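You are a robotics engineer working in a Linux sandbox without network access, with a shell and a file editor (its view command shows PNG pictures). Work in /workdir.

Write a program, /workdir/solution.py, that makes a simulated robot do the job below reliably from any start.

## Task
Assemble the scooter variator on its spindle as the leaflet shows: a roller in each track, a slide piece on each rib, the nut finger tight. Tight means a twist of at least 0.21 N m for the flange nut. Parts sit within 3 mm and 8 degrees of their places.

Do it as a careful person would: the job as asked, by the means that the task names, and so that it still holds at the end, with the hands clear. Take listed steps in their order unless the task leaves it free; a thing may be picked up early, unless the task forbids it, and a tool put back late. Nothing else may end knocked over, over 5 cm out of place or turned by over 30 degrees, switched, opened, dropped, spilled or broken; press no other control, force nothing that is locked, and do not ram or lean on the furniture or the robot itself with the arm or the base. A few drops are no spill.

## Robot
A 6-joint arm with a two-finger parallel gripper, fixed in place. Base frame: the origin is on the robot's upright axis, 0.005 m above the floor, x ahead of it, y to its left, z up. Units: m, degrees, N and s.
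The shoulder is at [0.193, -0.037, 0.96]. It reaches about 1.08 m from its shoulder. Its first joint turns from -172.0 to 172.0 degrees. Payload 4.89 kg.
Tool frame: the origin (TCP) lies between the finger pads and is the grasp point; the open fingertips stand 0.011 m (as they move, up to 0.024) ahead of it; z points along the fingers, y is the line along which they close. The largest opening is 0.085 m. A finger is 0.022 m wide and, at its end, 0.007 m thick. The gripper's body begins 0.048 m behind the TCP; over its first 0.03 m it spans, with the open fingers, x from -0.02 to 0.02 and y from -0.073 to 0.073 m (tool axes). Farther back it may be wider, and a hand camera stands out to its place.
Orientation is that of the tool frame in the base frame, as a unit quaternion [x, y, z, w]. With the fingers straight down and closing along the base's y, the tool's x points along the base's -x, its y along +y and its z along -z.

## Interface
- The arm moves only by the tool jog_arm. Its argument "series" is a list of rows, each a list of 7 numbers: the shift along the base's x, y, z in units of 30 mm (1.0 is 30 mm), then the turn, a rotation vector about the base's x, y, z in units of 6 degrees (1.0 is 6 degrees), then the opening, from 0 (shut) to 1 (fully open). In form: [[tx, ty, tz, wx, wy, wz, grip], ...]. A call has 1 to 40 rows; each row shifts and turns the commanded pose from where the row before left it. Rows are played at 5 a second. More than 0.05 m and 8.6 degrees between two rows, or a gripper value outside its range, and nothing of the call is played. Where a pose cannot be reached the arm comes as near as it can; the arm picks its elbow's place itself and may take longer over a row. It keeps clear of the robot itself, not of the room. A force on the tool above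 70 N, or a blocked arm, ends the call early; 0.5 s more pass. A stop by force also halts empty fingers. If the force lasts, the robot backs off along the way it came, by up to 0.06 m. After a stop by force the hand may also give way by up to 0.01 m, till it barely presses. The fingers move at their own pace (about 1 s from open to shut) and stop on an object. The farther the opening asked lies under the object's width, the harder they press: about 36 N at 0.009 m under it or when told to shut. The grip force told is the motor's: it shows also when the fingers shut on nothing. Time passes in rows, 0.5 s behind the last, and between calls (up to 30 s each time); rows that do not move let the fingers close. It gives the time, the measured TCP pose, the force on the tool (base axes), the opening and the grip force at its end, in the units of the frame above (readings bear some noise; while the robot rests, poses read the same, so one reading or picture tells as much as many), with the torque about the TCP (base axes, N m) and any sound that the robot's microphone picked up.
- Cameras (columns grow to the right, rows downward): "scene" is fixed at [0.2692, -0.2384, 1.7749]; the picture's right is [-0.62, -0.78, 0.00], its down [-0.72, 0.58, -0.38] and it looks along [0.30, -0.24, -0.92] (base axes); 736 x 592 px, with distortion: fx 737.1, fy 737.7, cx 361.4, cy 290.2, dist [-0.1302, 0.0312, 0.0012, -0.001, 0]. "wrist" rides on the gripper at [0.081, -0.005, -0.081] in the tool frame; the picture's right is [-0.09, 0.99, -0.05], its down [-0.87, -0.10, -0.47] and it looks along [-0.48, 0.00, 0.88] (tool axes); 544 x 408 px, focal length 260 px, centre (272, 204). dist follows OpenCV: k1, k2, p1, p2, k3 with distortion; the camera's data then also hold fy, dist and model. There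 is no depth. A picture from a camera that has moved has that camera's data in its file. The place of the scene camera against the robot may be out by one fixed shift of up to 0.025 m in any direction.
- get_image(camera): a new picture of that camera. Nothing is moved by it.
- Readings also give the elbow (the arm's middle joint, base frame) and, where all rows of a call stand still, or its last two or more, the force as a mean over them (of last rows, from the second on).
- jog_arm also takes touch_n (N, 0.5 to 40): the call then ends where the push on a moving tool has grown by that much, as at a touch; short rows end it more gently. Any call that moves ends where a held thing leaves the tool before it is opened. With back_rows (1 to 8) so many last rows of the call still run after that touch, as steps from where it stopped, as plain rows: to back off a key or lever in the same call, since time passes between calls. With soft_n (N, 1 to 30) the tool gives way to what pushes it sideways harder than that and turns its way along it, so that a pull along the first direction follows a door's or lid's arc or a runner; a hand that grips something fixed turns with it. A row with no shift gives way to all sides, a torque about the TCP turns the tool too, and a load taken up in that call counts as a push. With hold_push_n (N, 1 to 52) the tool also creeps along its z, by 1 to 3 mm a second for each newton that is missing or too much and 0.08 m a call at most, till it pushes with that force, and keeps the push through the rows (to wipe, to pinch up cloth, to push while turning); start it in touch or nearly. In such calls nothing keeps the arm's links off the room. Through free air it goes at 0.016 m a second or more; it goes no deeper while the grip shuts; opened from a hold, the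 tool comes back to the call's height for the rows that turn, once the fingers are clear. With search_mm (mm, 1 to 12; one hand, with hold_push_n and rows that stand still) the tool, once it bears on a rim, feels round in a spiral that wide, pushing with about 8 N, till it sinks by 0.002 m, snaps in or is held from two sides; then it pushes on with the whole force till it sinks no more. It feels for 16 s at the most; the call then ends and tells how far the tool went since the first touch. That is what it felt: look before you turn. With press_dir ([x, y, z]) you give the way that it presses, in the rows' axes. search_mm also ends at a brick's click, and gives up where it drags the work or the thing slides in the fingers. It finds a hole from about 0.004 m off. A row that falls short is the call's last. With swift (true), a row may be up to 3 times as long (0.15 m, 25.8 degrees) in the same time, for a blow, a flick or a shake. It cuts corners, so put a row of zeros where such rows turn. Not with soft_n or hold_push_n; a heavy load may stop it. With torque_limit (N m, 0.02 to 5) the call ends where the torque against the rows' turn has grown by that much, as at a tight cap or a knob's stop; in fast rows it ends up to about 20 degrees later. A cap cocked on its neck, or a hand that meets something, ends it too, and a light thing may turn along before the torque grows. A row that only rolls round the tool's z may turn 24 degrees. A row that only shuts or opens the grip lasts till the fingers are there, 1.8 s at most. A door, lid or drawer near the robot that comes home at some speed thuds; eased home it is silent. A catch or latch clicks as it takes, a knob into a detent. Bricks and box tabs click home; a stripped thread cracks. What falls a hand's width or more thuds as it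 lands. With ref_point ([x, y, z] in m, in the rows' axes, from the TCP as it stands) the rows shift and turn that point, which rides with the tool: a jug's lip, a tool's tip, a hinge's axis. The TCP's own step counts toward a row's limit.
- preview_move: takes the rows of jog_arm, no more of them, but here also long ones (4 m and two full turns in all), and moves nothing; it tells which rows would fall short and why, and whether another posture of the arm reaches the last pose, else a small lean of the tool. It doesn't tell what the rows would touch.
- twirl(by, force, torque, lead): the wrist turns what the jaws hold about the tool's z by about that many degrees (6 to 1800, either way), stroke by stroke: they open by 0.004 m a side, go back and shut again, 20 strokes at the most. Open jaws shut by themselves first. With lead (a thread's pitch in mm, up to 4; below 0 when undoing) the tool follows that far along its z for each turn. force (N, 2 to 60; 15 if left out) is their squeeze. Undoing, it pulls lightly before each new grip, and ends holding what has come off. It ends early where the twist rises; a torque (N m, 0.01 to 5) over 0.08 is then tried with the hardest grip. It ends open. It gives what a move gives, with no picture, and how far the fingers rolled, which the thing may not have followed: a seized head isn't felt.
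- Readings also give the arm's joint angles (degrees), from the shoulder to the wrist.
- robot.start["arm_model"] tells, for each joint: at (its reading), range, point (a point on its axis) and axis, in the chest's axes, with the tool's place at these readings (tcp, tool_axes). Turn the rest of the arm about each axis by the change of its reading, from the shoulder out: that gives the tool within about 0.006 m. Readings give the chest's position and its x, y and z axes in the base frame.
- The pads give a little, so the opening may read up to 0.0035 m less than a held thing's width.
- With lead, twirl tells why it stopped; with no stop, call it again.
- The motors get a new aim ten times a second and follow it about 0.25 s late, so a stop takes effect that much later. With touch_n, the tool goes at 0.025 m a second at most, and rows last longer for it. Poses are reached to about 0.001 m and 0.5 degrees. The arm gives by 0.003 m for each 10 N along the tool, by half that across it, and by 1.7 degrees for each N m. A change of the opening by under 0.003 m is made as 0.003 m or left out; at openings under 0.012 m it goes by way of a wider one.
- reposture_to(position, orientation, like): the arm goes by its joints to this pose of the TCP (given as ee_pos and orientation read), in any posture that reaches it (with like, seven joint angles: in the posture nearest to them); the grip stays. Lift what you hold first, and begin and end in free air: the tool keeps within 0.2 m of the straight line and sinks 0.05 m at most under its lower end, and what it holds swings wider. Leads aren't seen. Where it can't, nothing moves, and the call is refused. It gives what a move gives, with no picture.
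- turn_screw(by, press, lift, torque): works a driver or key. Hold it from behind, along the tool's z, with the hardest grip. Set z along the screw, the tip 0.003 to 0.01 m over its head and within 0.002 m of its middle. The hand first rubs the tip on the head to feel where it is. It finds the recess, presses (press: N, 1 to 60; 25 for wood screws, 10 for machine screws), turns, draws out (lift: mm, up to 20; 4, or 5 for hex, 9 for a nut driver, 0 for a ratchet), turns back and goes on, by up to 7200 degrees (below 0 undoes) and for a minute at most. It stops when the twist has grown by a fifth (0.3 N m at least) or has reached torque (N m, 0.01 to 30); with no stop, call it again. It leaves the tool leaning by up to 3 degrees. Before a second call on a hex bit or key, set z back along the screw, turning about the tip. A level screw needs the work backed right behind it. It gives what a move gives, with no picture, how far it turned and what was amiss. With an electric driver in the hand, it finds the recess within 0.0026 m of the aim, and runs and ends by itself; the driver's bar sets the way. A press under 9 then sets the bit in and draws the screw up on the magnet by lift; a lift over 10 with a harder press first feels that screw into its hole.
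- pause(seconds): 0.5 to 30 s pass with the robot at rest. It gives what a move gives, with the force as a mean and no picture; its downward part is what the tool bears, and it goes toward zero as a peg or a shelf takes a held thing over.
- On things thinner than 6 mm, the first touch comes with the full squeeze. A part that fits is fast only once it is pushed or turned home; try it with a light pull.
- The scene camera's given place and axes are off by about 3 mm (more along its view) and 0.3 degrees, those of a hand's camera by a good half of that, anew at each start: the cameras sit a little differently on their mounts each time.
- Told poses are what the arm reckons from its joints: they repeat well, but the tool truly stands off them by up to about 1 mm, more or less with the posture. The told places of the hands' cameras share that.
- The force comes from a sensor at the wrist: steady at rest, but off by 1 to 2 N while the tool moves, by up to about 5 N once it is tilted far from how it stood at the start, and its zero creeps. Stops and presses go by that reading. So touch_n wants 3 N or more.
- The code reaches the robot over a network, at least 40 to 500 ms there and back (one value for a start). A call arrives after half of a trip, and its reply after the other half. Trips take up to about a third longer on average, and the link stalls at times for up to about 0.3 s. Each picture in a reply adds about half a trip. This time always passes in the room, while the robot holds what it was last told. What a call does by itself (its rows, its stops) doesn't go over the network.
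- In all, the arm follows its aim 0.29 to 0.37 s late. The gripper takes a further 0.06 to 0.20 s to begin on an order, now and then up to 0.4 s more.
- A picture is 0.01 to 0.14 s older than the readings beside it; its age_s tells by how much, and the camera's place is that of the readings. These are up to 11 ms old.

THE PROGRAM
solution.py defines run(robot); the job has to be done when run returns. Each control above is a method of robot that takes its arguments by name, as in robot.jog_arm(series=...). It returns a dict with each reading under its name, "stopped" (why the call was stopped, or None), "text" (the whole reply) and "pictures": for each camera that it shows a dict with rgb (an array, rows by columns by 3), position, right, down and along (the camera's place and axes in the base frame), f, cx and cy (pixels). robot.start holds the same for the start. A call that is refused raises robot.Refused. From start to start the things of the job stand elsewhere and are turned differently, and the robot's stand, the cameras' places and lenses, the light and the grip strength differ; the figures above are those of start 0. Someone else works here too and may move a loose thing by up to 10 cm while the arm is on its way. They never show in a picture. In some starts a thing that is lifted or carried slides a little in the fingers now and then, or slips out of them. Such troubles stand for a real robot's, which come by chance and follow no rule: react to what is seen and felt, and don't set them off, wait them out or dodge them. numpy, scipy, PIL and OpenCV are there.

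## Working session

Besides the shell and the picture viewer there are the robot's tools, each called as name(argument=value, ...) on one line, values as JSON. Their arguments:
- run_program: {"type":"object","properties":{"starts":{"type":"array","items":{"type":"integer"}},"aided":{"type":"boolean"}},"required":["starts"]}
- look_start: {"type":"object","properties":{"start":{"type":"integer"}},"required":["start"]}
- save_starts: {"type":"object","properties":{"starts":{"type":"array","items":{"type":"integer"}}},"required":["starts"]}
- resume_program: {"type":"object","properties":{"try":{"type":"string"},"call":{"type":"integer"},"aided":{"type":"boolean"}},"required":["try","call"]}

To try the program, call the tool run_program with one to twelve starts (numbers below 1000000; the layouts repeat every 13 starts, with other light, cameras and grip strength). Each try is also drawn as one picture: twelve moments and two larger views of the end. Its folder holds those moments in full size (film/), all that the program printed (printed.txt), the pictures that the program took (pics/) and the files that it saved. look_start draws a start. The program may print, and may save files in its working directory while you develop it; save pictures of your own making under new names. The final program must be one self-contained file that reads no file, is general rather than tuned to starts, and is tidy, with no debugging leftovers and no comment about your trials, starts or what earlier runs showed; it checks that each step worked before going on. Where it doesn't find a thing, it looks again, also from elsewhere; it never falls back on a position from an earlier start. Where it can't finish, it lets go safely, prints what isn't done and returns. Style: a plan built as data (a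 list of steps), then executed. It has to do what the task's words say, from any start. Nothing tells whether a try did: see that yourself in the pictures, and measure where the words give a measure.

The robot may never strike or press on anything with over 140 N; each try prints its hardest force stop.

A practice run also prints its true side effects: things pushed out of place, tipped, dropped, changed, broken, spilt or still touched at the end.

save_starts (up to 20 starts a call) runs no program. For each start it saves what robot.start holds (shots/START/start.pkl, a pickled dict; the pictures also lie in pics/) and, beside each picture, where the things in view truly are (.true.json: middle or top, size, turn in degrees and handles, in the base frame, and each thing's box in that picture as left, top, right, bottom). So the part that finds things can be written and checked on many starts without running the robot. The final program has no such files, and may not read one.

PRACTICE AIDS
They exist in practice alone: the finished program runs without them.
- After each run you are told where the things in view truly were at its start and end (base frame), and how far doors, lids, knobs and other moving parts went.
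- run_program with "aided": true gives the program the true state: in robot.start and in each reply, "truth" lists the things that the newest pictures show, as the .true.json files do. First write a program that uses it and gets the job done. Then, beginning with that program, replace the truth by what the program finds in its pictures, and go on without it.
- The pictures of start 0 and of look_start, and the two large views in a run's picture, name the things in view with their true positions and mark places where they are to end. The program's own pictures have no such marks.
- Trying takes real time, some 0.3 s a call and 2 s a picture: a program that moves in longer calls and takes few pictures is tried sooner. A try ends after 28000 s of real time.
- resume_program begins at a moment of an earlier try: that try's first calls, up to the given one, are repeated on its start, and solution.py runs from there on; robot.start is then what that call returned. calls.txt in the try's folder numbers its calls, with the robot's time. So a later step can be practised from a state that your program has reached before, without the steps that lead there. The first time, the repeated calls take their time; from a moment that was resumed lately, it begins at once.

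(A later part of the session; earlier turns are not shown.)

```bash
cd /workdir && ls && wc -l src/*.py && cat build.sh && cat src/h_job.py
```

```text
build.sh
dev
pics
runs
shots
solution.py
src
start0
v
   152 src/a_geom.py
   247 src/b_shapes.py
   266 src/c_vision.py
   166 src/d_arm.py
   295 src/e_bench.py
   133 src/f_grips.py
   295 src/g_hand.py
   533 src/h_job.py
  2087 total
#!/bin/bash
cd /workdir
if [ "$1" = final ]; then cat src/*.py | grep -v '#DBG' > solution.py; else cat src/*.py dev/tail_common.py "$@" > solution.py; fi
python -c "import solution" && wc -l solution.py

# ------------------------------------------------------------------ the job

BENCH_HEIGHT = 745.0          # usual height of a workbench; only where the search begins
SURVEY = ((260, -150), (260, 0), (75, 0), (75, -150), (-110, -150), (-110, 0))
SURVEY_SHIFTS = ((0, 0), (0, -90), (70, -30))     # one after the other, when it looks again
ATTEMPTS = 12
NUT_PITCH = 1.25
NUT_TORQUE, PROOF_TORQUE = 0.32, 0.25     # N m; the task asks for 0.21
# Places to try a slide piece at, outward and sideways from its seat on the rib and in the notch.
ASTRIDE = ((-1.3, 0), (-1.6, 0.35), (-1.6, -0.35), (-2.8, 0), (-2, 0.7), (-2, -0.7), (-4, 0), (-2, 1.1), (-2, -1.1))
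INTO_NOTCH = ((0, 0), (-0.8, 0), (0.6, 0), (-0.3, 0.6), (-0.3, -0.6), (-1.6, 0), (0.3, 1.1), (0.3, -1.1), (1.4, 0))


class Job:
    def __init__(self, robot, parts_list):
        self.robot, self.parts_list = robot, parts_list
        self.arm = Arm(robot)
        self.bench = self.hand = self.spindle = None

    # -- finding the work

    def find_work(self):
        """Finds the spindle, calibrates the hand camera on it and takes stock of the parts."""
        arm = self.arm
        base, views = self.find_spindle()
        over = base.pose.to_world(UP * 145)
        facing = arm.links.facing(Pose(over, arm.aim.axes))
        for roll in (-135, -45, 45, 135):
            arm.move(arm.links.nearest(Pose(over, downward(facing + roll))))
            views.append(arm.look())
        base = fit(base, views, shift=(5, 5, 5), growth=0.03, mount=arm.mount,
                   spans=(6, 5, 4, 3, 3, 2, 2, 1.5, 1.5, 1))
        error = self.touch_spindle(base, facing)
        arm.mount.p = arm.mount.p - UP * error
        base.pose = base.pose.shifted(UP * error)
        self.spindle = fit(base, views[-4:], twist=(0.3, 0.3, 1), spans=(1.5, 1, 1)).pose
        print("base", base.pose.p, "scale %.4f q %.2f dz %.2f" % (base.scale, base.quality, error), "spindle top", self.spindle.to_world(UP * 96) - base.pose.to_world(UP * 96), "tilt %.2f" % self.spindle.tilt)  #DBG
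        self.bench = Bench(base, views)
        self.hand = Handler(arm, self.bench)
        self.bench.take_stock(views, self.missing())
        _after_survey(self)  #DBG

    def find_spindle(self):
        """The spindle base and an overview of the bench. The arm may hide it, so it swings aside between looks."""
        arm, home, shoulder = self.arm, self.arm.home, self.arm.links.shoulder
        drawn_in = (home.p - shoulder) * [0.9, 0.9, 1] + UP * 50
        aside = [Pose(shoulder + turn(UP * by) @ drawn_in, turn(-UP * by) @ home.axes) for by in (9, -9, 18, -18)]
        for pose in [home] + aside:
            arm.move(arm.links.nearest(Pose([*arm.aim.p[:2], pose.p[2]], arm.aim.axes)), pose, opening=FULL_OPENING)
            scene = View(self.robot.get_image(camera="scene")["pictures"]["scene"])
            rough, eye = max(((find_base(view, np.r_[shoulder[:2], BENCH_HEIGHT]), view.camera.p)
                              for view in (scene, arm.look())), key=lambda pair: pair[0].quality)
            print("rough q %.2f" % rough.quality); VIEWS.clear()  #DBG
            if rough.quality < FOUND:
                continue
            rough.pose = face_leaflet(rough, scene)
            u, v, height = rough.pose.to_local(pose.p)
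            arm.move(arm.links.nearest(Pose(rough.pose.to_world([max(u, 75), v, max(height, 260)]), pose.axes)))
            views = self.overview(self.survey_poses(rough.pose)[:4])
            sight = rough.pose.p - eye
            base = best_fit([rough.at(rough.pose.shifted(sight / sight[2] * dz)) for dz in range(-40, 41, 4)],
                            views, 45, step=1.5, shift=(5, 5, 5), growth=0.03)
            if base.quality > 0.25:
                return base, views + self.overview(self.survey_poses(base.pose)[4:])
        raise Failed("the spindle was not found")

    def touch_spindle(self, base, yaw):
        """How much higher the spindle's end is to the touch than it looks."""
        arm = self.arm
        top = Pose(base.pose.to_world(UP * (SPINDLE_TOP * base.scale + tip_reach(0))), downward(yaw))
        arm.move(top.shifted(UP * 25), opening=0)
        arm.move(top.shifted(UP * 13), rest=1)
        error = arm.lower(top.p[2] - 15, force=3, pace=1) - 15
        touched = arm.reading["stopped"]
        arm.rise(30)
        if not touched:
            raise Failed("the spindle is not where it was seen")
        return error

    def survey_poses(self, frame, shift=(0, 0)):
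        return [self.arm.links.nearest(Pose(frame.to_world([u, v, 215]), downward(frame.yaw + 90)))
                for u, v in np.add(SURVEY, shift)]

    def overview(self, poses):
        views = []
        for pose in poses:
            self.arm.move(pose, opening=FULL_OPENING)
            views.append(self.arm.look())
        return views

    def missing(self):
        return {kind: count - len(self.bench.mounted(kind)) for kind, count in self.parts_list.items()}

    def look_again(self, shift):
        poses = self.survey_poses(self.bench.frame, shift)
        self.hand.travel(poses[0])
        views = self.overview(poses)
        self.follow_stack(views, span=60)
        self.bench.take_stock(views, self.missing())

    # -- fetching

    def fetch(self, kind, seats):
        """Gets a part of this kind into the hand, held so that it can go into one of the seats."""
        hand, part = self.hand, self.choose(kind, seats)
        for burden in self.lying_on(part):
            self.move_aside(burden, hand.choose_grip(hand.inspect(burden)))
        for _ in range(6):
            grip = hand.choose_grip(hand.inspect(part), seats)
            if grip and grip.final:
                return hand.pick(part, grip)
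            part = self.move_aside(part, grip)
        raise Retry(f"the {kind.name} did not come to lie the right way up")

    def clear_base(self):
        """Moves aside the parts that would be hard to take once the variator stands beside them."""
        bench, hand = self.bench, self.hand
        variator = VARIATOR.placed(bench.frame, bench.scale)
        for part in [part for part in bench.loose if variator.distance(part.centre()) < 45]:
            grip = hand.choose_grip(part, expected=[variator])
            if not (grip and grip.final):
                self.move_aside(part, hand.choose_grip(hand.inspect(part)))

    def choose(self, kind, seats):
        """The loose part of this kind to take next: one that has strayed onto the work, or the easiest."""
        parts = sorted((part for part in self.bench.loose if part.kind is kind), key=lambda part: -part.quality)
        if not parts:
            raise Retry(f"no {kind.name} is in sight")
        strays = [part for part in parts if part.quality > FOUND and self.bench.uneven(part.centre())]
        awkward = []
        for part in [] if strays or len(parts) == 1 else parts:
            grip = self.hand.choose_grip(part, seats)
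            if grip and grip.final:
                return part
            awkward += [part] if grip else []
        return (strays + awkward + parts)[0]

    def lying_on(self, part):
        return [other for other in self.bench.loose if part.kind.large and not other.kind.large
                and apart(other.centre(), part.centre()) < part.kind.radius * part.scale + 5]

    def move_aside(self, part, grip):
        if grip is None:
            raise Retry(f"the {part.kind.name} lies where the fingers cannot take it")
        self.hand.pick(part, grip)
        return self.hand.set_down(grip.up @ grip.tool.axes)

    # -- seats

    def on_spindle(self, height, yaws=range(0, 360, 15)):
        return [Pose(self.spindle.to_world(UP * height * self.bench.scale), turn(UP * yaw)) for yaw in yaws]

    def height_of(self, kind):
        """How high the top of a fitted part is on the spindle, at nominal size."""
        part, = self.bench.mounted(kind)
        return self.spindle.to_local(part.pose.p)[2] / part.scale + kind.high

    def bush_seats(self):
        return either_way(self.on_spindle(DISC_TOP), BUSH, self.bench.scale)

    def pulley_seats(self):
        return self.on_spindle(self.height_of(BUSH) - BUSH.high, self.rib_bearing() + np.array([0, 120, 240]))

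    def rib_bearing(self):
        """One rib points to the front, as in the leaflet's view from above."""
        return self.bench.frame.yaw - 90

    def roller_seats(self):
        pulley, = self.bench.mounted(PULLEY)
        seats = [pulley.pose @ Pose((heading(yaw) * ROLLER_AT + UP * (TRACK_FLOOR + ROLLER_RADIUS)) * pulley.scale,
                                    turn(UP * yaw) @ LYING) for yaw in range(30, 360, 60)]
        return self.vacant(seats, ROLLER)

    def plate_seats(self):
        pulley, = self.bench.mounted(PULLEY)
        return self.on_spindle(self.height_of(BUSH), pulley.pose.yaw + np.array([0, 120, 240]))

    def slider_seats(self):
        pulley, = self.bench.mounted(PULLEY)
        seats = [pulley.pose @ Pose((heading(yaw) * SLIDER_AT + UP * (RIB_TOP - SLOT_TOP)) * pulley.scale, turn(UP * yaw))
                 for yaw in (0, 120, 240)]
        return self.vacant(seats, SLIDER)

    def washer_seats(self):
        return either_way(self.on_spindle(self.height_of(PLATE) - WASHER.low), WASHER, self.bench.scale)

    def nut_seats(self):
        return self.on_spindle(self.height_of(WASHER))

    def vacant(self, seats, kind):
        return [seat for seat in seats if all(apart(seat.p, part.pose.p) > 12 for part in self.bench.mounted(kind))]

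    # -- fitting

    def follow_stack(self, views, screens=(), span=12):
        """Measures anew where the pulley and the plate are: they turn freely and have play."""
        bench = self.bench
        for part in bench.mounted(PLATE) + bench.mounted(PULLEY):
            turns = range(-span, span + 1, 2)
            if part.kind is PULLEY and bench.mounted(PLATE):
                lag = wrap(bench.mounted(PLATE)[0].pose.yaw - part.pose.yaw, 120)
                turns = [lag] if bench.mounted(SLIDER) else lag + np.arange(-8, 9, 2)
            above = [bench.base] + bench.fitted[bench.fitted.index(part) + 1:]
            seen = best_fit([part.turned(turn(UP * by)) for by in turns], views, 1.2,
                            [*screens, *(solid for other in above for solid in other.solids())],
                            shift=(1, 1, 0.01), twist=(0.01, 0.01, 3))
            print("    ", part.kind.name[-6:], self.spindle.to_local(seen.pose.p)[:2], "%.1f" % wrap(seen.pose.yaw - self.rib_bearing(), 120), "q %.2f" % seen.quality)  #DBG
            if seen.quality > GLIMPSED:
                for rider in bench.mounted(ROLLER if part.kind is PULLEY else SLIDER):
                    rider.pose = seen.pose @ part.pose.inverse() @ rider.pose
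                part.pose = seen.pose

    def true_up(self, kind, yaw, slack, play):
        """Turns the pulley or the plate by its hub to within slack of yaw, and centres it within play."""
        arm, (part,) = self.arm, self.bench.mounted(kind)
        width, facing = 2 * part.solids()[-1].radius, arm.links.facing(Pose(part.pose.p, downward(0)))
        for _ in range(2):
            offset = self.spindle.to_local(part.pose.p) * [1, 1, 0] @ self.spindle.axes.T
            twist = wrap(part.pose.yaw - yaw, 120)
            if abs(twist) < slack and np.linalg.norm(offset) < play:
                return
            print("true up", kind.name, offset, "%.1f" % twist)  #DBG
            axes = downward(facing + wrap(bearing(offset) + 90 - facing, 180))
            hub = part.pose.to_world(UP * (kind.high * part.scale - 4 + tip_reach(width))) - offset
            self.hand.travel(Pose(hub + UP * HOVER, axes), width + 9)
            arm.settle(Pose(hub + UP * 7, axes), (0.6, 0.2))
            if arm.lower(hub[2]) < 1.5:
                arm.grip(0)
                turned = Pose(arm.aim.p, turn(-UP * twist) @ axes)
                arm.move(arm.aim.shifted(UP), turned.shifted(UP), turned, pace=1)
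            self.hand.release(width + 9)
            self.follow_stack(self.hand.look_closely(part, lean_and_yaw(axes)[1], (30, 0)))
            play += 0.5

    def hover(self, seats, height, outward=0):
        """Brings the held part that far over and outside a seat, and sees how both stand; returns the seat."""
        hand = self.hand
        seat = next(iter(hand.aims(hand.held, seats())), None)
        if seat is None:
            raise Retry("no seat can be reached with this grip")
        hand.travel(self.tool_at(seat).shifted(UP * height + heading(seat.yaw) * outward))
        view = hand.check_hold()
        self.follow_stack([view], hand.held.at(view.tool @ hand.held.pose).solids())
        seat = nearest_seat(seats(), seat)
        if angle_between(self.tool_at(seat).axes[:, 2], -UP) > 16:
            raise Retry("the part has turned in the fingers")
        return seat

    def tool_at(self, seat):
        """The tool's pose when the held part is in the seat."""
        return seat @ squared(self.hand.held).pose.inverse()

    def over_spindle(self, seats):
        """Holds the part just over the spindle's end; returns its seat."""
        top = self.spindle.to_world(UP * SPINDLE_TOP * self.bench.scale)
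        way = top[2] - self.hand.held.at(seats()[0]).foot()
        seat = self.hover(seats, way + 12)
        self.arm.settle(self.tool_at(seat).shifted([*(top - seat.p)[:2], way + 3]), 0.3)
        print("  over", self.arm.pose.p - self.tool_at(seat).p, "roll %.0f" % self.arm.links.roll(self.arm.pose), "lean", lean_and_yaw(self.tool_at(seat).axes)[0])  #DBG
        return seat

    def bear_down(self, seat, force=4.0):
        """Lowers the held part until it bears; returns how far it still is from the seat."""
        left = self.arm.lower(self.tool_at(seat).p[2] - 4, force) - 4
        self.hand.check_load()
        print("  bears, left %.2f" % left, (self.arm.pose.p - self.tool_at(seat).p) @ seat.axes, (self.arm.reading["stopped"] or "")[:30])  #DBG
        return left

    def slide_on(self, seats):
        """Threads the held part onto the spindle, feeling round wherever it catches on a rim."""
        arm, seat = self.arm, self.over_spindle(seats)
        enough = 10 if self.hand.held.kind in (BUSH, PULLEY) else 3.5
        for _ in range(6):
            if self.bear_down(seat) > enough:
                arm.move(rest=3, hold_push_n=8, search_mm=3)
                print("  search", self.arm.pose.p - self.tool_at(seat).p, self.arm.reading["stopped"])  #DBG
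            left = arm.pose.p[2] - self.tool_at(seat).p[2]
            if left <= enough:
                return self.let_go(seat)
            arm.rise(4)
            self.hand.check_hold()
            arm.settle(self.tool_at(seat).shifted(UP * (left + 3)), 0.3)
        arm.rise(self.way_clear() + 25)
        raise Retry("the part did not go down the spindle")

    def lay_in_track(self, seats):
        """Leads the roller over the rim into a track's upper end, from where it rolls home.

        Farther in, the hub and the ribs leave the fingers no room.
        """
        arm, hand, (pulley,) = self.arm, self.hand, self.bench.mounted(PULLEY)

        def upper_end(seat):
            """Where the roller is when the fingertips rest on the pulley's rim."""
            rim = pulley.pose.p + (heading(seat.yaw) * RAMP_AT + UP * RIM_TOP) * pulley.scale
            return Pose(rim - UP * (hand.held.pose.p[2] - tip_reach(arm.opening)), seat.axes)

        place = self.hover(lambda: [upper_end(seat) for seat in seats()], 14, outward=31)
        below_rim = pulley.pose.p[2] + RIM_TOP * pulley.scale - hand.held.at(place).foot()
        over = self.tool_at(place).shifted(UP * (below_rim + 3))
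        arm.move(over.shifted(heading(place.yaw) * 22), over, pace=12)
        for aside in (0, 0.7, -0.7, 0):
            arm.settle(self.tool_at(place).shifted(place.axes[:, 2] * aside + UP * 6), (0.6, 0.25))
            if self.bear_down(place, 3) < 1.7:
                break
        arm.rise(0.7)
        self.let_go(place, 3.4)
        return nearest_seat(seats(), place)

    def set_on_rib(self, seats):
        """Sets the slide piece astride its rib, and leads it from there into the plate's notch."""
        scale = self.bench.scale
        entry = (SLIDER_HALF[2] + SLOT_TOP) * scale
        seat = self.hover(seats, entry + 12)
        plate, = self.bench.mounted(PLATE)
        notch = seat.to_local(plate.pose.p + heading(seat.yaw + wrap(plate.pose.yaw - seat.yaw, 120)) * SLIDER_AT * scale)
        print("  notch off", notch[:2])  #DBG
        left = self.try_places(seat, ASTRIDE, entry + 1.5, entry - 2)
        self.try_places(seat, notch[:2] + INTO_NOTCH, left, 3)
        return self.let_go(seat)

    def try_places(self, seat, places, left, depth):
        """Lowers the held part at one place after another, until less than depth is left to go."""
        height = left + 1
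        for x, y in places:
            if left < depth:
                break
            self.arm.rise(1)
            self.arm.settle(self.tool_at(seat).shifted(seat.axes @ [x, y, height]), (0.3, 0.15))
            left = self.bear_down(seat, 3)
            if left > depth:
                self.hand.check_hold()
                left = self.arm.pose.p[2] - self.tool_at(seat).p[2]
        if left > depth:
            self.arm.rise(self.way_clear())
            raise Retry("the part did not go into its seat")
        return left

    def screw_on(self, seats):
        """Sets the nut on the thread's end and runs it down."""
        seat = self.over_spindle(seats)
        self.bear_down(seat)
        for _ in range(8):
            stopped = self.arm.twirl(NUT_TORQUE, NUT_PITCH)
            print("  twirl", self.arm.pose.p - self.tool_at(seat).p, stopped, self.arm.reading["fingers rolled"], "roll %.0f" % self.arm.links.roll(self.arm.pose))  #DBG
            if stopped and self.resists(PROOF_TORQUE):
                return self.let_go(seat)
        self.let_go(seat)
        raise Failed("the nut did not get tight")

    def resists(self, torque):
        """Whether the nut between the open fingers withstands that twist."""
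        arm, opening = self.arm, self.arm.opening
        arm.grip(0)
        start, before = arm.aim, arm.reading["wrist_torque"][2]
        stopped = arm.move(Pose(start.p, turn(-UP * 9) @ start.axes), pace=0.25, torque_limit=torque)
        print("  proof", stopped, before, arm.reading["wrist_torque"], "turned %.1f" % rotvec_of(arm.pose.axes @ start.axes.T)[2], "open %.1f" % arm.opening)  #DBG
        arm.grip(opening)
        return bool(stopped)

    def way_clear(self):
        """How far the hand has to rise for the fingertips to clear the spindle."""
        return max(25, self.spindle.to_world(UP * (SPINDLE_TOP * self.bench.scale + 42))[2] - self.arm.aim.p[2])

    def let_go(self, seat, gap=7):
        self.hand.release(self.arm.opening + gap, self.way_clear())
        return seat

    def look_into(self, part, yaw, lifts=(0,)):
        """Looks toward yaw for a part that should be there, or that much higher; returns it and the views."""
        bench, kind = self.bench, part.kind
        guesses = [part.turned(turn(UP * by)) for by in (range(0, kind.rests[0][1], 6) if kind.centred else ())]
        if kind is ROLLER:
            askew = [part.pose.axes[:, 0] * by for by in (-50, -35, 35, 50)] + [UP * 90]
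            guesses += [part.at(part.pose.shifted(UP * 2)).turned(turn(by)) for by in askew]
        views = self.hand.look_closely(part.at(part.pose.shifted(UP * np.mean(lifts))), yaw, (30, 0))
        seen = max((best_fit([guess.at(guess.pose.shifted(UP * lift)) for guess in [part] + guesses],
                             views, 3, bench.stack(), keep=5, **LOOSE) for lift in lifts),
                   key=lambda guess: guess.quality)
        if kind is WASHER and not darkens_hub(seen, views):
            seen.quality = 0.0
        self.follow_stack(views, seen.solids())
        return seen, views

    def confirm(self, kind, seat):
        """Looks whether such a part sits in the seat, from up to three sides, and if so counts it as fitted."""
        bench, links, part = self.bench, self.arm.links, Part(kind, seat, self.bench.scale)
        facing, outward = links.facing(self.arm.aim), bearing(seat.p - self.spindle.p)
        sides = sorted(facing + np.array([0, 60, -60, 120, -120]),
                       key=lambda yaw: abs(yaw - facing - links.roll(self.arm.aim)))
        if kind is ROLLER:
            sides = [yaw for yaw in sides if abs(wrap(yaw - outward)) < 135]
        for yaw in sides[:3]:
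            seen, views = self.look_into(part, yaw)
            off = seen.centre() - part.centre()
            lean = abs(wrap(angle_between(seen.pose.axes[:, 2], seat.axes[:, 2]), 180))
            seated = seen.quality > FOUND and np.hypot(*off[:2]) < 4 and abs(off[2]) < 2.2 and lean < 10
            print("  confirm", "OK" if seated else "BAD", kind.name[-6:], [v.index for v in views], "q %.2f" % seen.quality, off, "lean %.1f" % lean, "r %.1f z %.1f" % (apart(self.spindle.p, seen.pose.p) / bench.scale, self.spindle.to_local(seen.pose.p)[2] / bench.scale), "t", self.arm.reading["clock"])  #DBG
            _mark("confirm", seen, views)  #DBG
            if seated:
                bench.fitted.append(fit(seen.levelled(), views, bench.stack(), spans=(1.5, 1, 1)))
                bench.loose = [other for other in bench.loose if self.missing()[other.kind]
                               and not (other.kind is kind and taken(other.centre(), [seen]))]
                return True
        return False

    def search_seats(self, kind, seats):
        """Looks for a missing part in its seats and up the spindle, and counts what is there as loose."""
        bench, top = self.bench, self.spindle.p[2] + SPINDLE_TOP * self.bench.scale
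        for seat in seats[:1] if kind.centred else seats:
            lifts = np.arange(0, top - seat.p[2] if kind.centred else 1, 3)
            seen, views = self.look_into(Part(kind, seat, bench.scale), self.arm.links.facing(self.arm.aim), lifts)
            print("  search seat again", kind.name[-6:], [v.index for v in views], "q %.2f" % seen.quality, self.spindle.to_local(seen.pose.p), "tilt %.0f" % seen.pose.tilt)  #DBG
            _mark("seat", seen, views)  #DBG
            if seen.quality > FOUND:
                bench.loose = [part for part in bench.loose if not taken(part.centre(), [seen])] + [seen]

    def found_in_seat(self, kind, seats):
        """Whether a part that is missing, or was taken for loose, turns out to sit in one of the seats."""
        bench = self.bench
        if sum(part.kind is kind and part.quality > FOUND for part in bench.loose) < self.missing()[kind]:
            self.search_seats(kind, seats)
        pairs = [(part, nearest_seat(seats, part.pose)) for part in bench.loose if part.kind is kind]
        return any(np.linalg.norm(part.at(seat).centre() - part.centre()) < 6 and self.confirm(kind, seat)
                   for part, seat in pairs)

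    def fit_part(self, kind, seats_of, method):
        """Fetches a part, brings it into one of its seats by that method, and checks it there."""
        seats = partial(seats_of, self)
        if self.found_in_seat(kind, seats()):
            return
        if kind in (ROLLER, PLATE):
            self.true_up(PULLEY, self.rib_bearing(), 3.5, 0.6 if kind is PLATE else 3)
        if kind is SLIDER and not self.bench.mounted(SLIDER):
            self.true_up(PLATE, self.bench.mounted(PULLEY)[0].pose.yaw, 1.4, 1.5)
        self.fetch(kind, seats())
        if not self.confirm(kind, method(self, seats)):
            raise Retry("the part does not sit in its seat")

    def recount(self, kind, seats_of, method):
        """Looks whether all parts of a kind are still in their seats, and makes good what is missing."""
        bench = self.bench
        while self.missing()[kind]:
            self.fit_part(kind, seats_of, method)
        views = self.hand.look_closely(bench.mounted(PULLEY)[0], self.arm.links.facing(self.arm.aim), (25, 0))
        for part in bench.mounted(kind):
            if best_fit([part], views, 1.5, bench.solids(part)).quality < FOUND:
                print("  recount again", kind.name, "q %.2f" % best_fit([part], views, 1.5, bench.solids(part)).quality)  #DBG
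                bench.fitted.remove(part)
                self.confirm(kind, nearest_seat(seats_of(self), part.pose))
        if self.missing()[kind]:
            raise Retry(f"a {kind.name} has left its seat")

    def withdraw(self):
        """Takes the empty hand away from the work."""
        aside = Pose(self.bench.frame.to_world([75, -150, 215]), downward(lean_and_yaw(self.arm.aim.axes)[1]))
        self.hand.travel(self.arm.links.nearest(aside), FULL_OPENING)

    # -- running the plan

    def do(self, step):
        """Does a step. After a mishap it frees the hand or looks over the bench, and tries again."""
        for attempt in range(ATTEMPTS):
            try:
                if self.hand and self.hand.held:
                    self.hand.set_down()
                if self.hand and attempt:
                    self.look_again(SURVEY_SHIFTS[(attempt - 1) % len(SURVEY_SHIFTS)])
                return step.action(self, *step.arguments)
            except Retry as reason:
                print(f"{step.name}: {reason}; trying again")
        raise Failed(f"{ATTEMPTS} attempts came to nothing")


def darkens_hub(washer, views):
    """Whether that ring is the black washer: the gold hub under it has the same outline."""
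    top = washer.centre() + UP * WASHER.high
    ring, plate = ([np.median(view.colours(top + points), 0) + 5 for view in views]
                   for points in (COMPASS * 9.5, COMPASS * 24 - UP * 12))
    return np.mean(np.log(np.divide(ring, plate)) @ [1.3, 0, -1]) < -0.22


def nearest_seat(seats, pose):
    return min(seats, key=lambda seat: np.linalg.norm(seat.p - pose.p) + np.linalg.norm(seat.axes - pose.axes))


def either_way(seats, kind, scale):
    """The seats, and the same with the part turned end for end."""
    return seats + [seat @ Pose(UP * (kind.low + kind.high) * scale, INVERTED) for seat in seats]


@dataclass
class Step:
    name: str
    action: callable
    arguments: tuple = ()


def fitting(name, kind, seats, method, count=1):
    """The steps that fit so many parts of a kind; several are counted over at the end."""
    steps = [Step(name.format(number + 1), Job.fit_part, (kind, seats, method)) for number in range(count)]
    return steps + [Step(f"count the {kind.name}s", Job.recount, (kind, seats, method))] * (count > 1)


PLAN = [
    Step("find the spindle and the parts", Job.find_work),
    Step("clear the spindle base", Job.clear_base),
    *fitting("drive bush onto the spindle", BUSH, Job.bush_seats, Job.slide_on),
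    *fitting("sliding pulley over the bush", PULLEY, Job.pulley_seats, Job.slide_on),
    *fitting("roller {} into a track", ROLLER, Job.roller_seats, Job.lay_in_track, 6),
    *fitting("ramp plate over the ribs", PLATE, Job.plate_seats, Job.slide_on),
    *fitting("slide piece {} onto a rib", SLIDER, Job.slider_seats, Job.set_on_rib, 3),
    *fitting("thrust washer onto the spindle", WASHER, Job.washer_seats, Job.slide_on),
    *fitting("flange nut on and finger tight", NUT, Job.nut_seats, Job.screw_on),
    Step("take the hand clear", Job.withdraw),
]


def run(robot):
    job = Job(robot, Counter(step.arguments[0] for step in PLAN if step.action is Job.fit_part))
    _JOB.append(job)  #DBG
    for number, step in enumerate(PLAN):
        try:
            job.do(step)
        except (Failed, robot.Refused) as reason:
            print(f"Stopped: {reason}")
            print("Not done: " + "; ".join(left.name for left in PLAN[number:]))
            if job.hand:
                with suppress(Failed, robot.Refused):
                    job.do(PLAN[-1])
            return
    print("The variator is assembled and its nut is tight.")
```

```bash
cd /workdir && cat src/e_bench.py src/f_grips.py
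```

```text
# ------------------------------------------------------------------ the bench and what lies on it

GLIMPSED, FOUND, SURE = 0.42, 0.48, 0.62      # qualities of a fit
LOOSE = dict(shift=(3, 3, 2), twist=(5, 5, 10))


def shades(rgb):
    """Brightness and two hues, on scales on which like steps are alike to tell."""
    return np.log(rgb + 12) @ (CHANNELS.T * np.float32([1, 3, 3]))


def tint(part, views):
    body = 0.75 * part.hull() + 0.25 * part.centre()
    return shades(np.median(np.vstack([view.colours(body) for view in views]), 0))


class Chart:
    """Top-down maps of the bench round the spindle, drawn from several views."""
    CELL, CORNER, SIZE = 1.25, np.array([-380.0, -320.0]), (760, 500)

    def __init__(self, frame, views):
        self.frame, self.views, self.edge_maps = frame, views, {}

    def place(self, row, column, height=0.0):
        u, v, height = np.broadcast_arrays(column * self.CELL, row * self.CELL, height)
        return self.frame.to_world(np.stack([u, v, height], -1) + [*self.CORNER, 0])

    def near(self, point, radius):
        """Which cells lie that near to the point."""
        return np.linalg.norm((self.place(*np.indices(self.SIZE[::-1])) - point)[..., :2], axis=2) < radius

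    def draw(self, height, feature, screen=None):
        """A feature of the pictures beside the screen, laid on the plane at that height; steep views count most."""
        cells = np.float32([[0, 0], [1, 0], [0, 1]])
        rows, columns = np.mgrid[:self.SIZE[1]:10, :self.SIZE[0]:10] + 5
        total, weight = 0.0, 1e-3
        for view in self.views:
            origin, right, up = view.camera.to_local(self.place(cells[:, 1], cells[:, 0], height))
            lens = np.array([[view.focal[0], 0, view.middle[0]], [0, view.focal[1], view.middle[1]], UP])
            image, free = (cv2.warpPerspective(source, lens @ np.c_[right - origin, up - origin, origin],
                                               self.SIZE, flags=cv2.INTER_LINEAR | cv2.WARP_INVERSE_MAP)
                           for source in (view.rgb, view.free_beside(screen.rims()) if screen else view.free))
            sight = view.camera.p - self.place(rows, columns, height)
            steep = unit(sight)[..., 2] ** 5 * (sight @ view.camera.axes[:, 2] < 0)
            share = np.float32(cv2.resize(steep, self.SIZE) * cv2.erode(free, np.ones((7, 7))))[..., None]
            total, weight = total + share * np.atleast_3d(feature(np.float32(image))), weight + share
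        return np.squeeze(total / weight)

    def edges(self, height):
        def directions(rgb):
            image = cv2.GaussianBlur(rgb @ CHANNELS.T, (0, 0), 0.6)
            return edge_field(cv2.Scharr(image, -1, 1, 0) / 32, cv2.Scharr(image, -1, 0, 1) / 32)

        height = 2.5 * round(height / 2.5)
        if height not in self.edge_maps:
            self.edge_maps[height] = self.draw(height, directions)
        return self.edge_maps[height]

    def outline(self, points, normals, height):
        """How well a level outline matches the edges, for each place of its origin."""
        half = int(abs(points).max() / self.CELL) + 2
        kernel = np.zeros((2 * half + 1, 2 * half + 1, 2), np.float32)
        (x, y), cells = normals.T[:2], np.round(points / self.CELL).astype(int) + half
        np.add.at(kernel, (cells[:, 1], cells[:, 0]), np.c_[x * x - y * y, 2 * x * y] / len(points))
        return sum(cv2.filter2D(self.edges(height)[..., i], -1, kernel[..., i],
                                borderType=cv2.BORDER_CONSTANT) for i in (0, 1))

    def views_of(self, point):
        """The nearest and steepest views that show the point."""
        return sorted((view for view in self.views if view.shows(point)[0]),
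                      key=lambda view: np.linalg.norm((view.camera.p - point) * [1.5, 1.5, 1]))[:5]

    def colours(self):
        """The bench's shades where it is in sight, blurred to the size of a small part."""
        image = self.draw(12, shades, VARIATOR.placed(self.frame, 1.05))
        unseen = cv2.dilate(np.uint8(image[..., 0] < 2), np.ones((9, 9)))
        return np.where(unseen[..., None], np.nan, ring_mean(image, 0, 6 / self.CELL))

    def spots(self, image, radius, inner, outer):
        """How much a round patch stands out from a ring about it."""
        return ring_mean(image, 0, radius / self.CELL) - ring_mean(image, inner / self.CELL, outer / self.CELL)

    def signs(self, kind, scale, lift):
        """How much each place looks like such a part, lying lift above the bench."""
        if kind is ROLLER:
            green = self.draw(lift + 10, lambda rgb: np.maximum(
                np.log((rgb[..., 1] + 12) / (np.maximum(rgb[..., 0], rgb[..., 2]) + 12)), 0))
            return self.spots(green, 5, 11, 15)
        if kind is SLIDER:
            white = self.draw(lift + 12, lambda rgb: rgb.min(2))
            return self.spots(cv2.morphologyEx(white, cv2.MORPH_TOPHAT, np.ones((19, 19))), 4, 12, 16)
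        out = np.array([heading(a) for a in range(0, 360, 3)])
        return np.mean([self.outline(out * r * scale, out, z * scale + lift) for r, z in kind.rings], 0)


def oddness(colours):
    """How much each place on a chart differs from most of its surroundings."""
    gaps = [np.linalg.norm(colours - np.roll(colours, step, (0, 1)), axis=2)
            for step in np.int32(COMPASS[:, :2] * 26 / Chart.CELL)]
    return np.nan_to_num(np.sort(gaps, 0)[4])


def find_board(chart):
    edges = BOARD.edges
    at, = peaks(chart.outline(edges[:, :2], np.cross(edges[:, 3:6], UP), 10), 1, 1)
    return fit(Part(BOARD, Pose(chart.place(*at), chart.frame.axes), 1.0), chart.views,
               shift=(5, 5, 0.01), growth=0.02)


def find_leaflet(chart):
    """The leaflet as a slab that leans back from its foot, and the two ends of that foot."""
    white = chart.draw(3, lambda rgb: rgb.min(2))
    white[:int((90 - chart.CORNER[1]) / chart.CELL)] = 0
    sheet = cv2.morphologyEx(np.uint8(white > 0.65 * np.percentile(white, 98)), cv2.MORPH_OPEN, np.ones((5, 25)))
    columns = np.flatnonzero(sheet.any(0))
    if len(columns) < 80:
        return [], []
    foot = chart.place(sheet.argmax(0)[columns], columns)
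    dx, dy, x, y = cv2.fitLine(np.float32(foot[:, :2]), cv2.DIST_L1, 0, 0.01, 0.01).ravel()
    along = np.array([dx, dy, 0]) * np.sign(np.array([dx, dy, 0]) @ chart.frame.axes[:, 0])
    edge = Pose([x, y, chart.frame.p[2]], turn(UP * bearing(along)))
    spread = edge.to_local(foot)
    left, right = np.percentile(spread[abs(spread[:, 1]) <= np.median(abs(spread[:, 1])) + 5, 0], (0, 100))
    slab = edge @ Pose([(left + right) / 2, 0, 0], turn(-EX * 30)) @ Pose([0, 60, -10])
    return [Solid(slab, 340, 0, ((right - left) / 2 + 10, 60))], [edge.to_world(EX * x) for x in (left, right)]


def find_rack(chart):
    """The rack beside the bench, as a wall through the near face of its blue post."""
    ground = chart.place(*np.mgrid[:chart.SIZE[1]:2, :chart.SIZE[0]:2])
    blue, seen = 0, 1
    for view, height in itertools.product(chart.views, range(0, 260, 40)):
        pixels = view.project(ground + UP * height)
        rgb, free = sample(view.rgb, pixels).astype(int), sample(view.free, pixels, cv2.INTER_NEAREST) > 0
        blue, seen = blue + (free & (rgb[..., 2] > 1.5 * rgb[..., 0] + 5)), seen + free
    post = chart.frame.to_local(ground[(blue > 0.7 * seen) & (seen > 4)])
    post = post[abs(post[:, 0]) > 2 * BASE_HALF]
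    if len(post) < 20:
        return []
    face = post[abs(post[:, 0]).argsort()[2]]
    return [block((200, 400), -100, 900, face[:2] + [200 * np.sign(face[0]), 370]).placed(chart.frame, 1)]


def taken(point, parts):
    """Whether one of the parts is in that place already."""
    return any(solid.distance(point) < (-1 if part.kind.large else 2)
               or (apart(point, part.centre()) < 8 and solid.distance(point) < 6 and part.kind is not BOARD)
               for part in parts for solid in part.solids())


class Bench:
    """What is known of the workplace: the fixed things, the loose parts and the fitted ones."""

    def __init__(self, base, views):
        self.base, self.scale = base, base.scale
        self.frame = Pose(base.pose.p, turn(UP * base.pose.yaw))
        self.loose, self.fitted, self.doubted = [], [], []
        self.tints = {}               # of each kind, as it was first seen
        chart = Chart(self.frame, views)
        self.first_colours = chart.colours()
        board, (leaflet, leaflet_foot) = find_board(chart), find_leaflet(chart)
        self.walls = leaflet + find_rack(chart)
        self.fixed = [base, board] if board.quality > FOUND else [base]
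        self.top = block((2000, 2000), -200, 0).placed(self.frame, 1)
        self.footprints = [*leaflet_foot, *np.vstack([part.hull() for part in self.fixed])]

    def things(self, but=None):
        return [part for part in self.fixed + self.fitted + self.loose if part is not but]

    def solids(self, but=None):
        return [solid for part in self.things(but) for solid in part.solids()]

    def stack(self):
        return [solid for part in [self.base] + self.fitted for solid in part.solids()]

    def obstacles(self, but=None):
        return self.solids(but) + self.walls + [self.top]

    def mounted(self, kind):
        return [part for part in self.fitted if part.kind is kind]

    def ground(self, point, but=None):
        """The spot on which a part would rest there."""
        column = np.array([[*point[:2], self.frame.p[2] + z] for z in np.arange(0, 100, 0.2)])
        inside = np.any([solid.distance(column) <= 0 for part in self.things(but) if part.kind.large
                         for solid in part.solids()], 0)
        return column[max(np.flatnonzero(inside), default=0)]

    def bedded(self, washer):
        """The washer as it would rest there; pictures tell its height and lean less well."""
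        spots = np.vstack([COMPASS * radius for radius in np.linspace(7, WASHER.radius, 5) * self.scale])
        heights = [self.ground(washer.pose.p + spot)[2] for spot in spots]
        x, y, z = linprog(UP, -(spots + UP), np.negative(heights), bounds=(None, None)).x
        pose = Pose([*washer.pose.p[:2], z + WASHER.high * self.scale], swing(UP, unit(np.array([-x, -y, 1]))))
        print("  bedded", pose.p - washer.pose.p, "%.1f" % angle_between(pose.axes[:, 2], washer.upmost()), self.fixed[-1].pose.to_local(pose.p) / self.fixed[-1].scale)  #DBG
        plausible = abs(pose.p[2] - washer.pose.p[2]) < 2.5 and angle_between(pose.axes[:, 2], washer.upmost()) < 7
        return washer.at(pose) if plausible else washer

    def uneven(self, point):
        """Whether the point is over the pulley or the plate, on which nothing lies level."""
        return any(part.kind in (PULLEY, PLATE) and apart(part.pose.p, point) < part.kind.radius
                   for part in self.things())

    def recognise(self, kind, point, views, reach=5.0, but=None):
        """The best explanation of the views by such a part, lying anyhow near the point."""
        guesses = ways_to_lie(kind, self.scale, self.ground(point, but))
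        if self.uneven(point) and not kind.large:
            guesses += ways_to_lodge(kind, self.scale, self.ground(point, but))
        return best_fit(guesses, views, reach, self.solids(but), keep=3 + len(guesses) // 50, **LOOSE)

    def misgivings(self, part, views):
        """What speaks against a find: being sunk into something, a strange colour, earlier errors there."""
        firm = [self.top, *(solid for other in self.fixed for solid in other.solids())]
        sunk = max(0, -clearance(part.hull(), firm) - 3, (self.ground(part.centre()) - part.centre())[2])
        shade = tint(part, views)
        strange = 0 if part.kind.large else abs(shade - self.tints.get(part.kind, shade)).max()
        doubts = sum(other.kind is part.kind and taken(part.centre(), [other]) for other in self.doubted)
        return 0.04 * sunk + 0.3 * max(strange - 0.5, 0) + 0.15 * doubts

    def doubt(self, part):
        """Forgets a loose part that was not what it seemed, or not there."""
        if part in self.loose:
            self.loose.remove(part)
            self.doubted.append(part)

    def inside(self, points):
        """How far each point lies inside the area on which the things of the job have stood."""
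        sides = ConvexHull(np.array(self.footprints)[:, :2]).equations
        return -(points[..., :2] @ sides[:, :2].T + sides[:, 2]).max(-1)

    def take_stock(self, views, wanted):
        """Checks the loose parts it knows and looks for the others; wanted counts them by kind.

        Parts in plain sight come first. The rest may lie anyhow, most likely where the bench has changed.
        """
        chart = Chart(self.frame, views)
        self.loose = [part for part in self.loose if wanted[part.kind] and part.quality > FOUND and best_fit(
            [part], chart.views_of(part.centre()), 3, self.solids(part), **LOOSE).quality > GLIMPSED]
        ground, colours = chart.place(*np.indices(chart.SIZE[::-1])), chart.colours()
        back = self.frame.to_local(self.footprints)[:, 1].max() + 5
        odd = oddness(colours) * (self.inside(ground) > -70) * (self.frame.to_local(ground)[..., 1] < back)
        new = np.minimum(odd, oddness(colours - self.first_colours))
        others = peaks(new + 0.2 * odd, 15 / chart.CELL, 24)
        likely = np.where(chart.near(self.frame.p, PULLEY.radius), 0.1, np.minimum(new, 0.25))
        for least, more, bonus in ((SURE, [], 0 * new), (GLIMPSED, others, likely)):
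            for kind in (PULLEY, PLATE, ROLLER, BUSH, NUT, WASHER, SLIDER):
                count = wanted[kind] - sum(part.kind is kind for part in self.loose)
                if count > 0:
                    cells = self.promising(kind, wanted[kind] + 7, chart) + more
                    self.gather(kind, count, least, chart, {cell: bonus[cell] for cell in cells})
        for part in self.loose:
            self.tints.setdefault(part.kind, tint(part, chart.views_of(part.centre()) or views))
            self.footprints += [part.centre()] if part.quality > FOUND else []
        print("stock", [(p.kind.name[:6], round(p.quality, 2)) for p in self.loose if p.quality < 0.6], len(self.loose), "of", sum(wanted.values()))  #DBG

    def promising(self, kind, count, chart):
        """The cells that look most like such a part: so many on the bench, and a few on the work."""
        on_bench = np.max([chart.signs(kind, self.scale, lift) for lift in (0, 5, 10)], 0)
        on_work = chart.signs(kind, self.scale, self.ground(self.frame.to_world(EX * 26))[2] - self.frame.p[2])
        work = chart.near(self.frame.p, PULLEY.radius)
        vacant = work & ~np.any([chart.near(part.centre(), 12) for part in [self.base] + self.fitted], 0)
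        return peaks(on_bench * ~work, 11 / chart.CELL, count) + peaks(on_work * vacant, 8 / chart.CELL, 4)

    def gather(self, kind, count, least, chart, cells):
        """Examines the cells, each with its bonus, and adds up to count finds of at least that merit."""
        merits = {}
        for cell, bonus in cells.items():
            spot = self.ground(chart.place(*cell))
            views = chart.views_of(spot + UP * 8)
            if len(views) > 1 and not taken(spot + UP * 4, self.things()):
                part = self.recognise(kind, spot, views)
                part.quality -= self.misgivings(part, views)
                merits[part] = part.quality + bonus
                _cand(self, part, bonus, self.misgivings(part, views), least)  #DBG
            if len(self.distinct(merits, SURE + max(cells.values()))) >= count:
                break
        self.loose += self.distinct(merits, least)[:count]

    def distinct(self, merits, least):
        """The finds of at least that merit that clash with nothing known or better; the best first."""
        found = []
        for part in sorted(merits, key=merits.get, reverse=True):
            if merits[part] > least and not taken(part.centre(), self.things() + found):
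                found.append(part)
        return found

    def free_spots(self, part):
        """Clear places on the bench top for a part, the roomiest and nearest first."""
        spots = self.frame.to_world([[u, v, 0] for u in range(-300, 400, 15) for v in range(-240, 240, 15)])
        inside = self.inside(spots)
        room = np.min([solid.distance(spots + UP * 2) for solid in self.solids() + self.walls], 0) - part.kind.radius
        merit = (np.minimum(room, 35) + 0.6 * np.minimum(inside, 50)
                 - 0.03 * np.linalg.norm(spots - part.centre(), axis=1))
        return [spots[i] for i in np.argsort(-merit) if inside[i] > 5 and room[i] > 4]

# ------------------------------------------------------------------ grips

# Tilts of the hand about the line along which it closes; the camera's side sinks at those below zero.
# Taken at one end of this range and set down at the other, a part tips onto its next face.
TILTS = (-35, -20, -10, 0, 10, 20, 33, 48)
SHIFTS = (0, -4, 4, -7, 7)


def slot_evidence(slider, views, screens):
    """How plainly the views show the dark slot where this pose has it: at +x and underneath.

    A face that is seen without it counts against the pose.
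    """
    hx, _, hz = SLIDER_HALF
    faces = ((EX, [[hx, 0, z] for z in np.linspace(1.2 - hz, SLOT_TOP - 1.2, 6)]),
             (-UP, [[x, 0, -hz] for x in np.linspace(-1.5, hx - 1, 6)]))
    evidence = 0.0
    for normal, marks in faces:
        darkness, weight = 0.0, 0.15
        for view in views:
            slot, *legs = (slider.pose.to_world((marks + EY * y) * slider.scale) for y in (0, -3.2, 3.2))
            facing = unit(view.camera.p - slot[0]) @ slider.pose.axes @ normal
            if facing > 0.3 and view.shows(slot).all() and not hidden(slot, view.camera.p, screens).any():
                light = np.minimum(*(view.colours(leg).mean(1) for leg in legs))
                darkness += facing ** 2 * (0.88 - min(1, np.mean(view.colours(slot).mean(1) / (light + 1))))
                weight += facing ** 2
        evidence += darkness / weight
    return evidence


def lies_right(part):
    """Whether the part lies on the face on which it is fitted."""
    upward = part.upmost() @ part.pose.axes[:, 2]
    if part.kind is ROLLER:
        return abs(upward) < 0.5
    return (abs(upward) if part.kind in (BUSH, WASHER) else upward) > 0.5


def squared(held):
    """A part in the tool frame, as the pads set it straight when they close on its flat sides."""
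    if held.kind is ROLLER:
        outward = -EX * np.copysign(1, held.pose.p[0])
        return held.at(Pose(held.pose.p, np.c_[outward, -UP, np.cross(UP, outward)]))
    if held.kind is SLIDER:
        return held.turned(swing(held.pose.axes[:, 1], EY * np.sign(held.pose.axes[1, 1])))
    return held


@dataclass
class Grip:
    cost: float
    axes: np.ndarray          # of the tool
    shift: float              # of the pads' middle from the part's, along the tool's x
    bite: float               # how far the fingertips go down over the part
    up: np.ndarray            # the direction in the part that is to be up when it is set down
    final: bool               # whether the part can be fitted from this grip
    give: float               # how much higher the fingers may stay if something is in their way
    tool: Pose = None
    opening: float = None     # on the way down


def washer_grips(washer):
    """So thin a part is pinched with both fingertips on the ground, best beside what it leans on."""
    whole = WASHER.bite + (washer.levelled().foot() - washer.foot()) / washer.scale
    return [Grip(abs(shift) + cost, downward(yaw), shift, bite, UP, True, 1.2)
            for yaw in range(0, 360, 5) for shift in (*SHIFTS, -9, 9)
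            for bite, cost in ((whole, 0), (WASHER.bite, 12))]


def corner_grips(part):
    """The last resort in a tight place: the pads' corners pinch a small part, however it lies."""
    half, grips = np.ptp(part.solids()[-1].rims() @ part.upmost()) / 2, []
    for yaw, tilt, depth, aside in itertools.product(range(0, 360, 10), (-35, 45), (4, 2, 0), (0, -2.5, 2.5)):
        axes = downward(yaw) @ turn(EY * tilt)
        x, _, z = (heading(yaw) * aside - UP * depth) @ axes
        grips.append(Grip(300 - 10 * depth + 4 * abs(aside), axes, x + np.copysign(PAD_HALF, axes[2, 0]),
                          (half + z) / part.scale, UP, False, 1.0))
    return [] if part.kind.large else grips


def grip_options(part):
    """Ways to hold a part: to fit it, to tip it onto another face, or just to move it."""
    def give(bite):
        return min(0.7 * (bite - 3), 7)

    kind, up, axis = part.kind, part.upmost(), part.pose.axes[:, 2]
    level, on_end, right = swing(UP, up), abs(up @ axis) > 0.5, lies_right(part)
    square = bearing(level.T @ (part.pose.axes[:, 0] if on_end else axis))
    options, rims = washer_grips(part) if kind is WASHER else [], part.solids()[-1].rims()
    for yaw, tilt in itertools.product(range(0, 360, 15), TILTS):
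        skew, crosswise = 0.0, False
        if kind is NUT and on_end:
            skew = abs(wrap(yaw - 90, 60))
        elif kind is SLIDER or not on_end:
            skew = abs(wrap(yaw, 90))
            crosswise = (abs(wrap(yaw, 180)) > 45) != (kind is ROLLER)
        axes = level @ downward(square + yaw) @ turn(EY * tilt)
        cost, then_up = 0.5 * skew + 0.4 * abs(90 - angle_between(axes[:, 1], UP)), up
        if right:
            cost += 0.4 * abs(tilt)
            if not (skew or crosswise or kind is WASHER) and (kind is ROLLER or not tilt):
                options += [Grip(cost, axes, shift, kind.bite, up, True, give(kind.bite))
                            for shift in {kind.offset, -kind.offset}]
            cost += 30
        elif tilt in (TILTS[0], TILTS[-1]):
            then_up = turn(axes[:, 1] * np.copysign(np.ptp(TILTS), tilt)) @ up
            if not on_end and (abs(then_up @ axis) if kind in (BUSH, WASHER) else then_up @ axis) < 0.9:
                continue
            cost += skew
        else:
            cost += 0.4 * abs(tilt) + 40 + 10 * crosswise
        bite = kind.bite if right and not (tilt or kind is ROLLER) else np.ptp(rims @ up) / 2 + 3.5
        options += [Grip(cost + 1.2 * abs(shift), axes, shift, bite, then_up, False, give(bite)) for shift in SHIFTS]
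    return options + corner_grips(part)


def placed_grip(part, grip, gap, obstacles):
    """The grip with the tool's pose and opening, as deep as the obstacles allow, or None."""
    rims, axes = part.solids()[-1].rims(), grip.axes
    opening = np.ptp((rims if lies_right(part) else part.hull()) @ axes[:, 1]) + 2 * gap
    depth = grip.bite * part.scale - np.ptp(rims @ part.upmost()) / 2
    tool = Pose(rims.mean(0) + axes @ [grip.shift, 0, depth - tip_reach(np.ptp(rims @ axes[:, 1]))], axes)
    fingers = tool.to_world(np.vstack([finger_points(opening), swept_tips(opening, opening - 2 * gap)]))
    spare = 0.05 if part.kind is WASHER and grip.final else 0.9
    for lift in np.linspace(0, grip.give, 7):
        room = clearance(fingers + UP * lift, obstacles, 2)
        if room >= spare:
            return replace(grip, tool=tool.shifted(UP * lift), opening=opening)
        if room + grip.give - lift < spare:
            break
    return None
```

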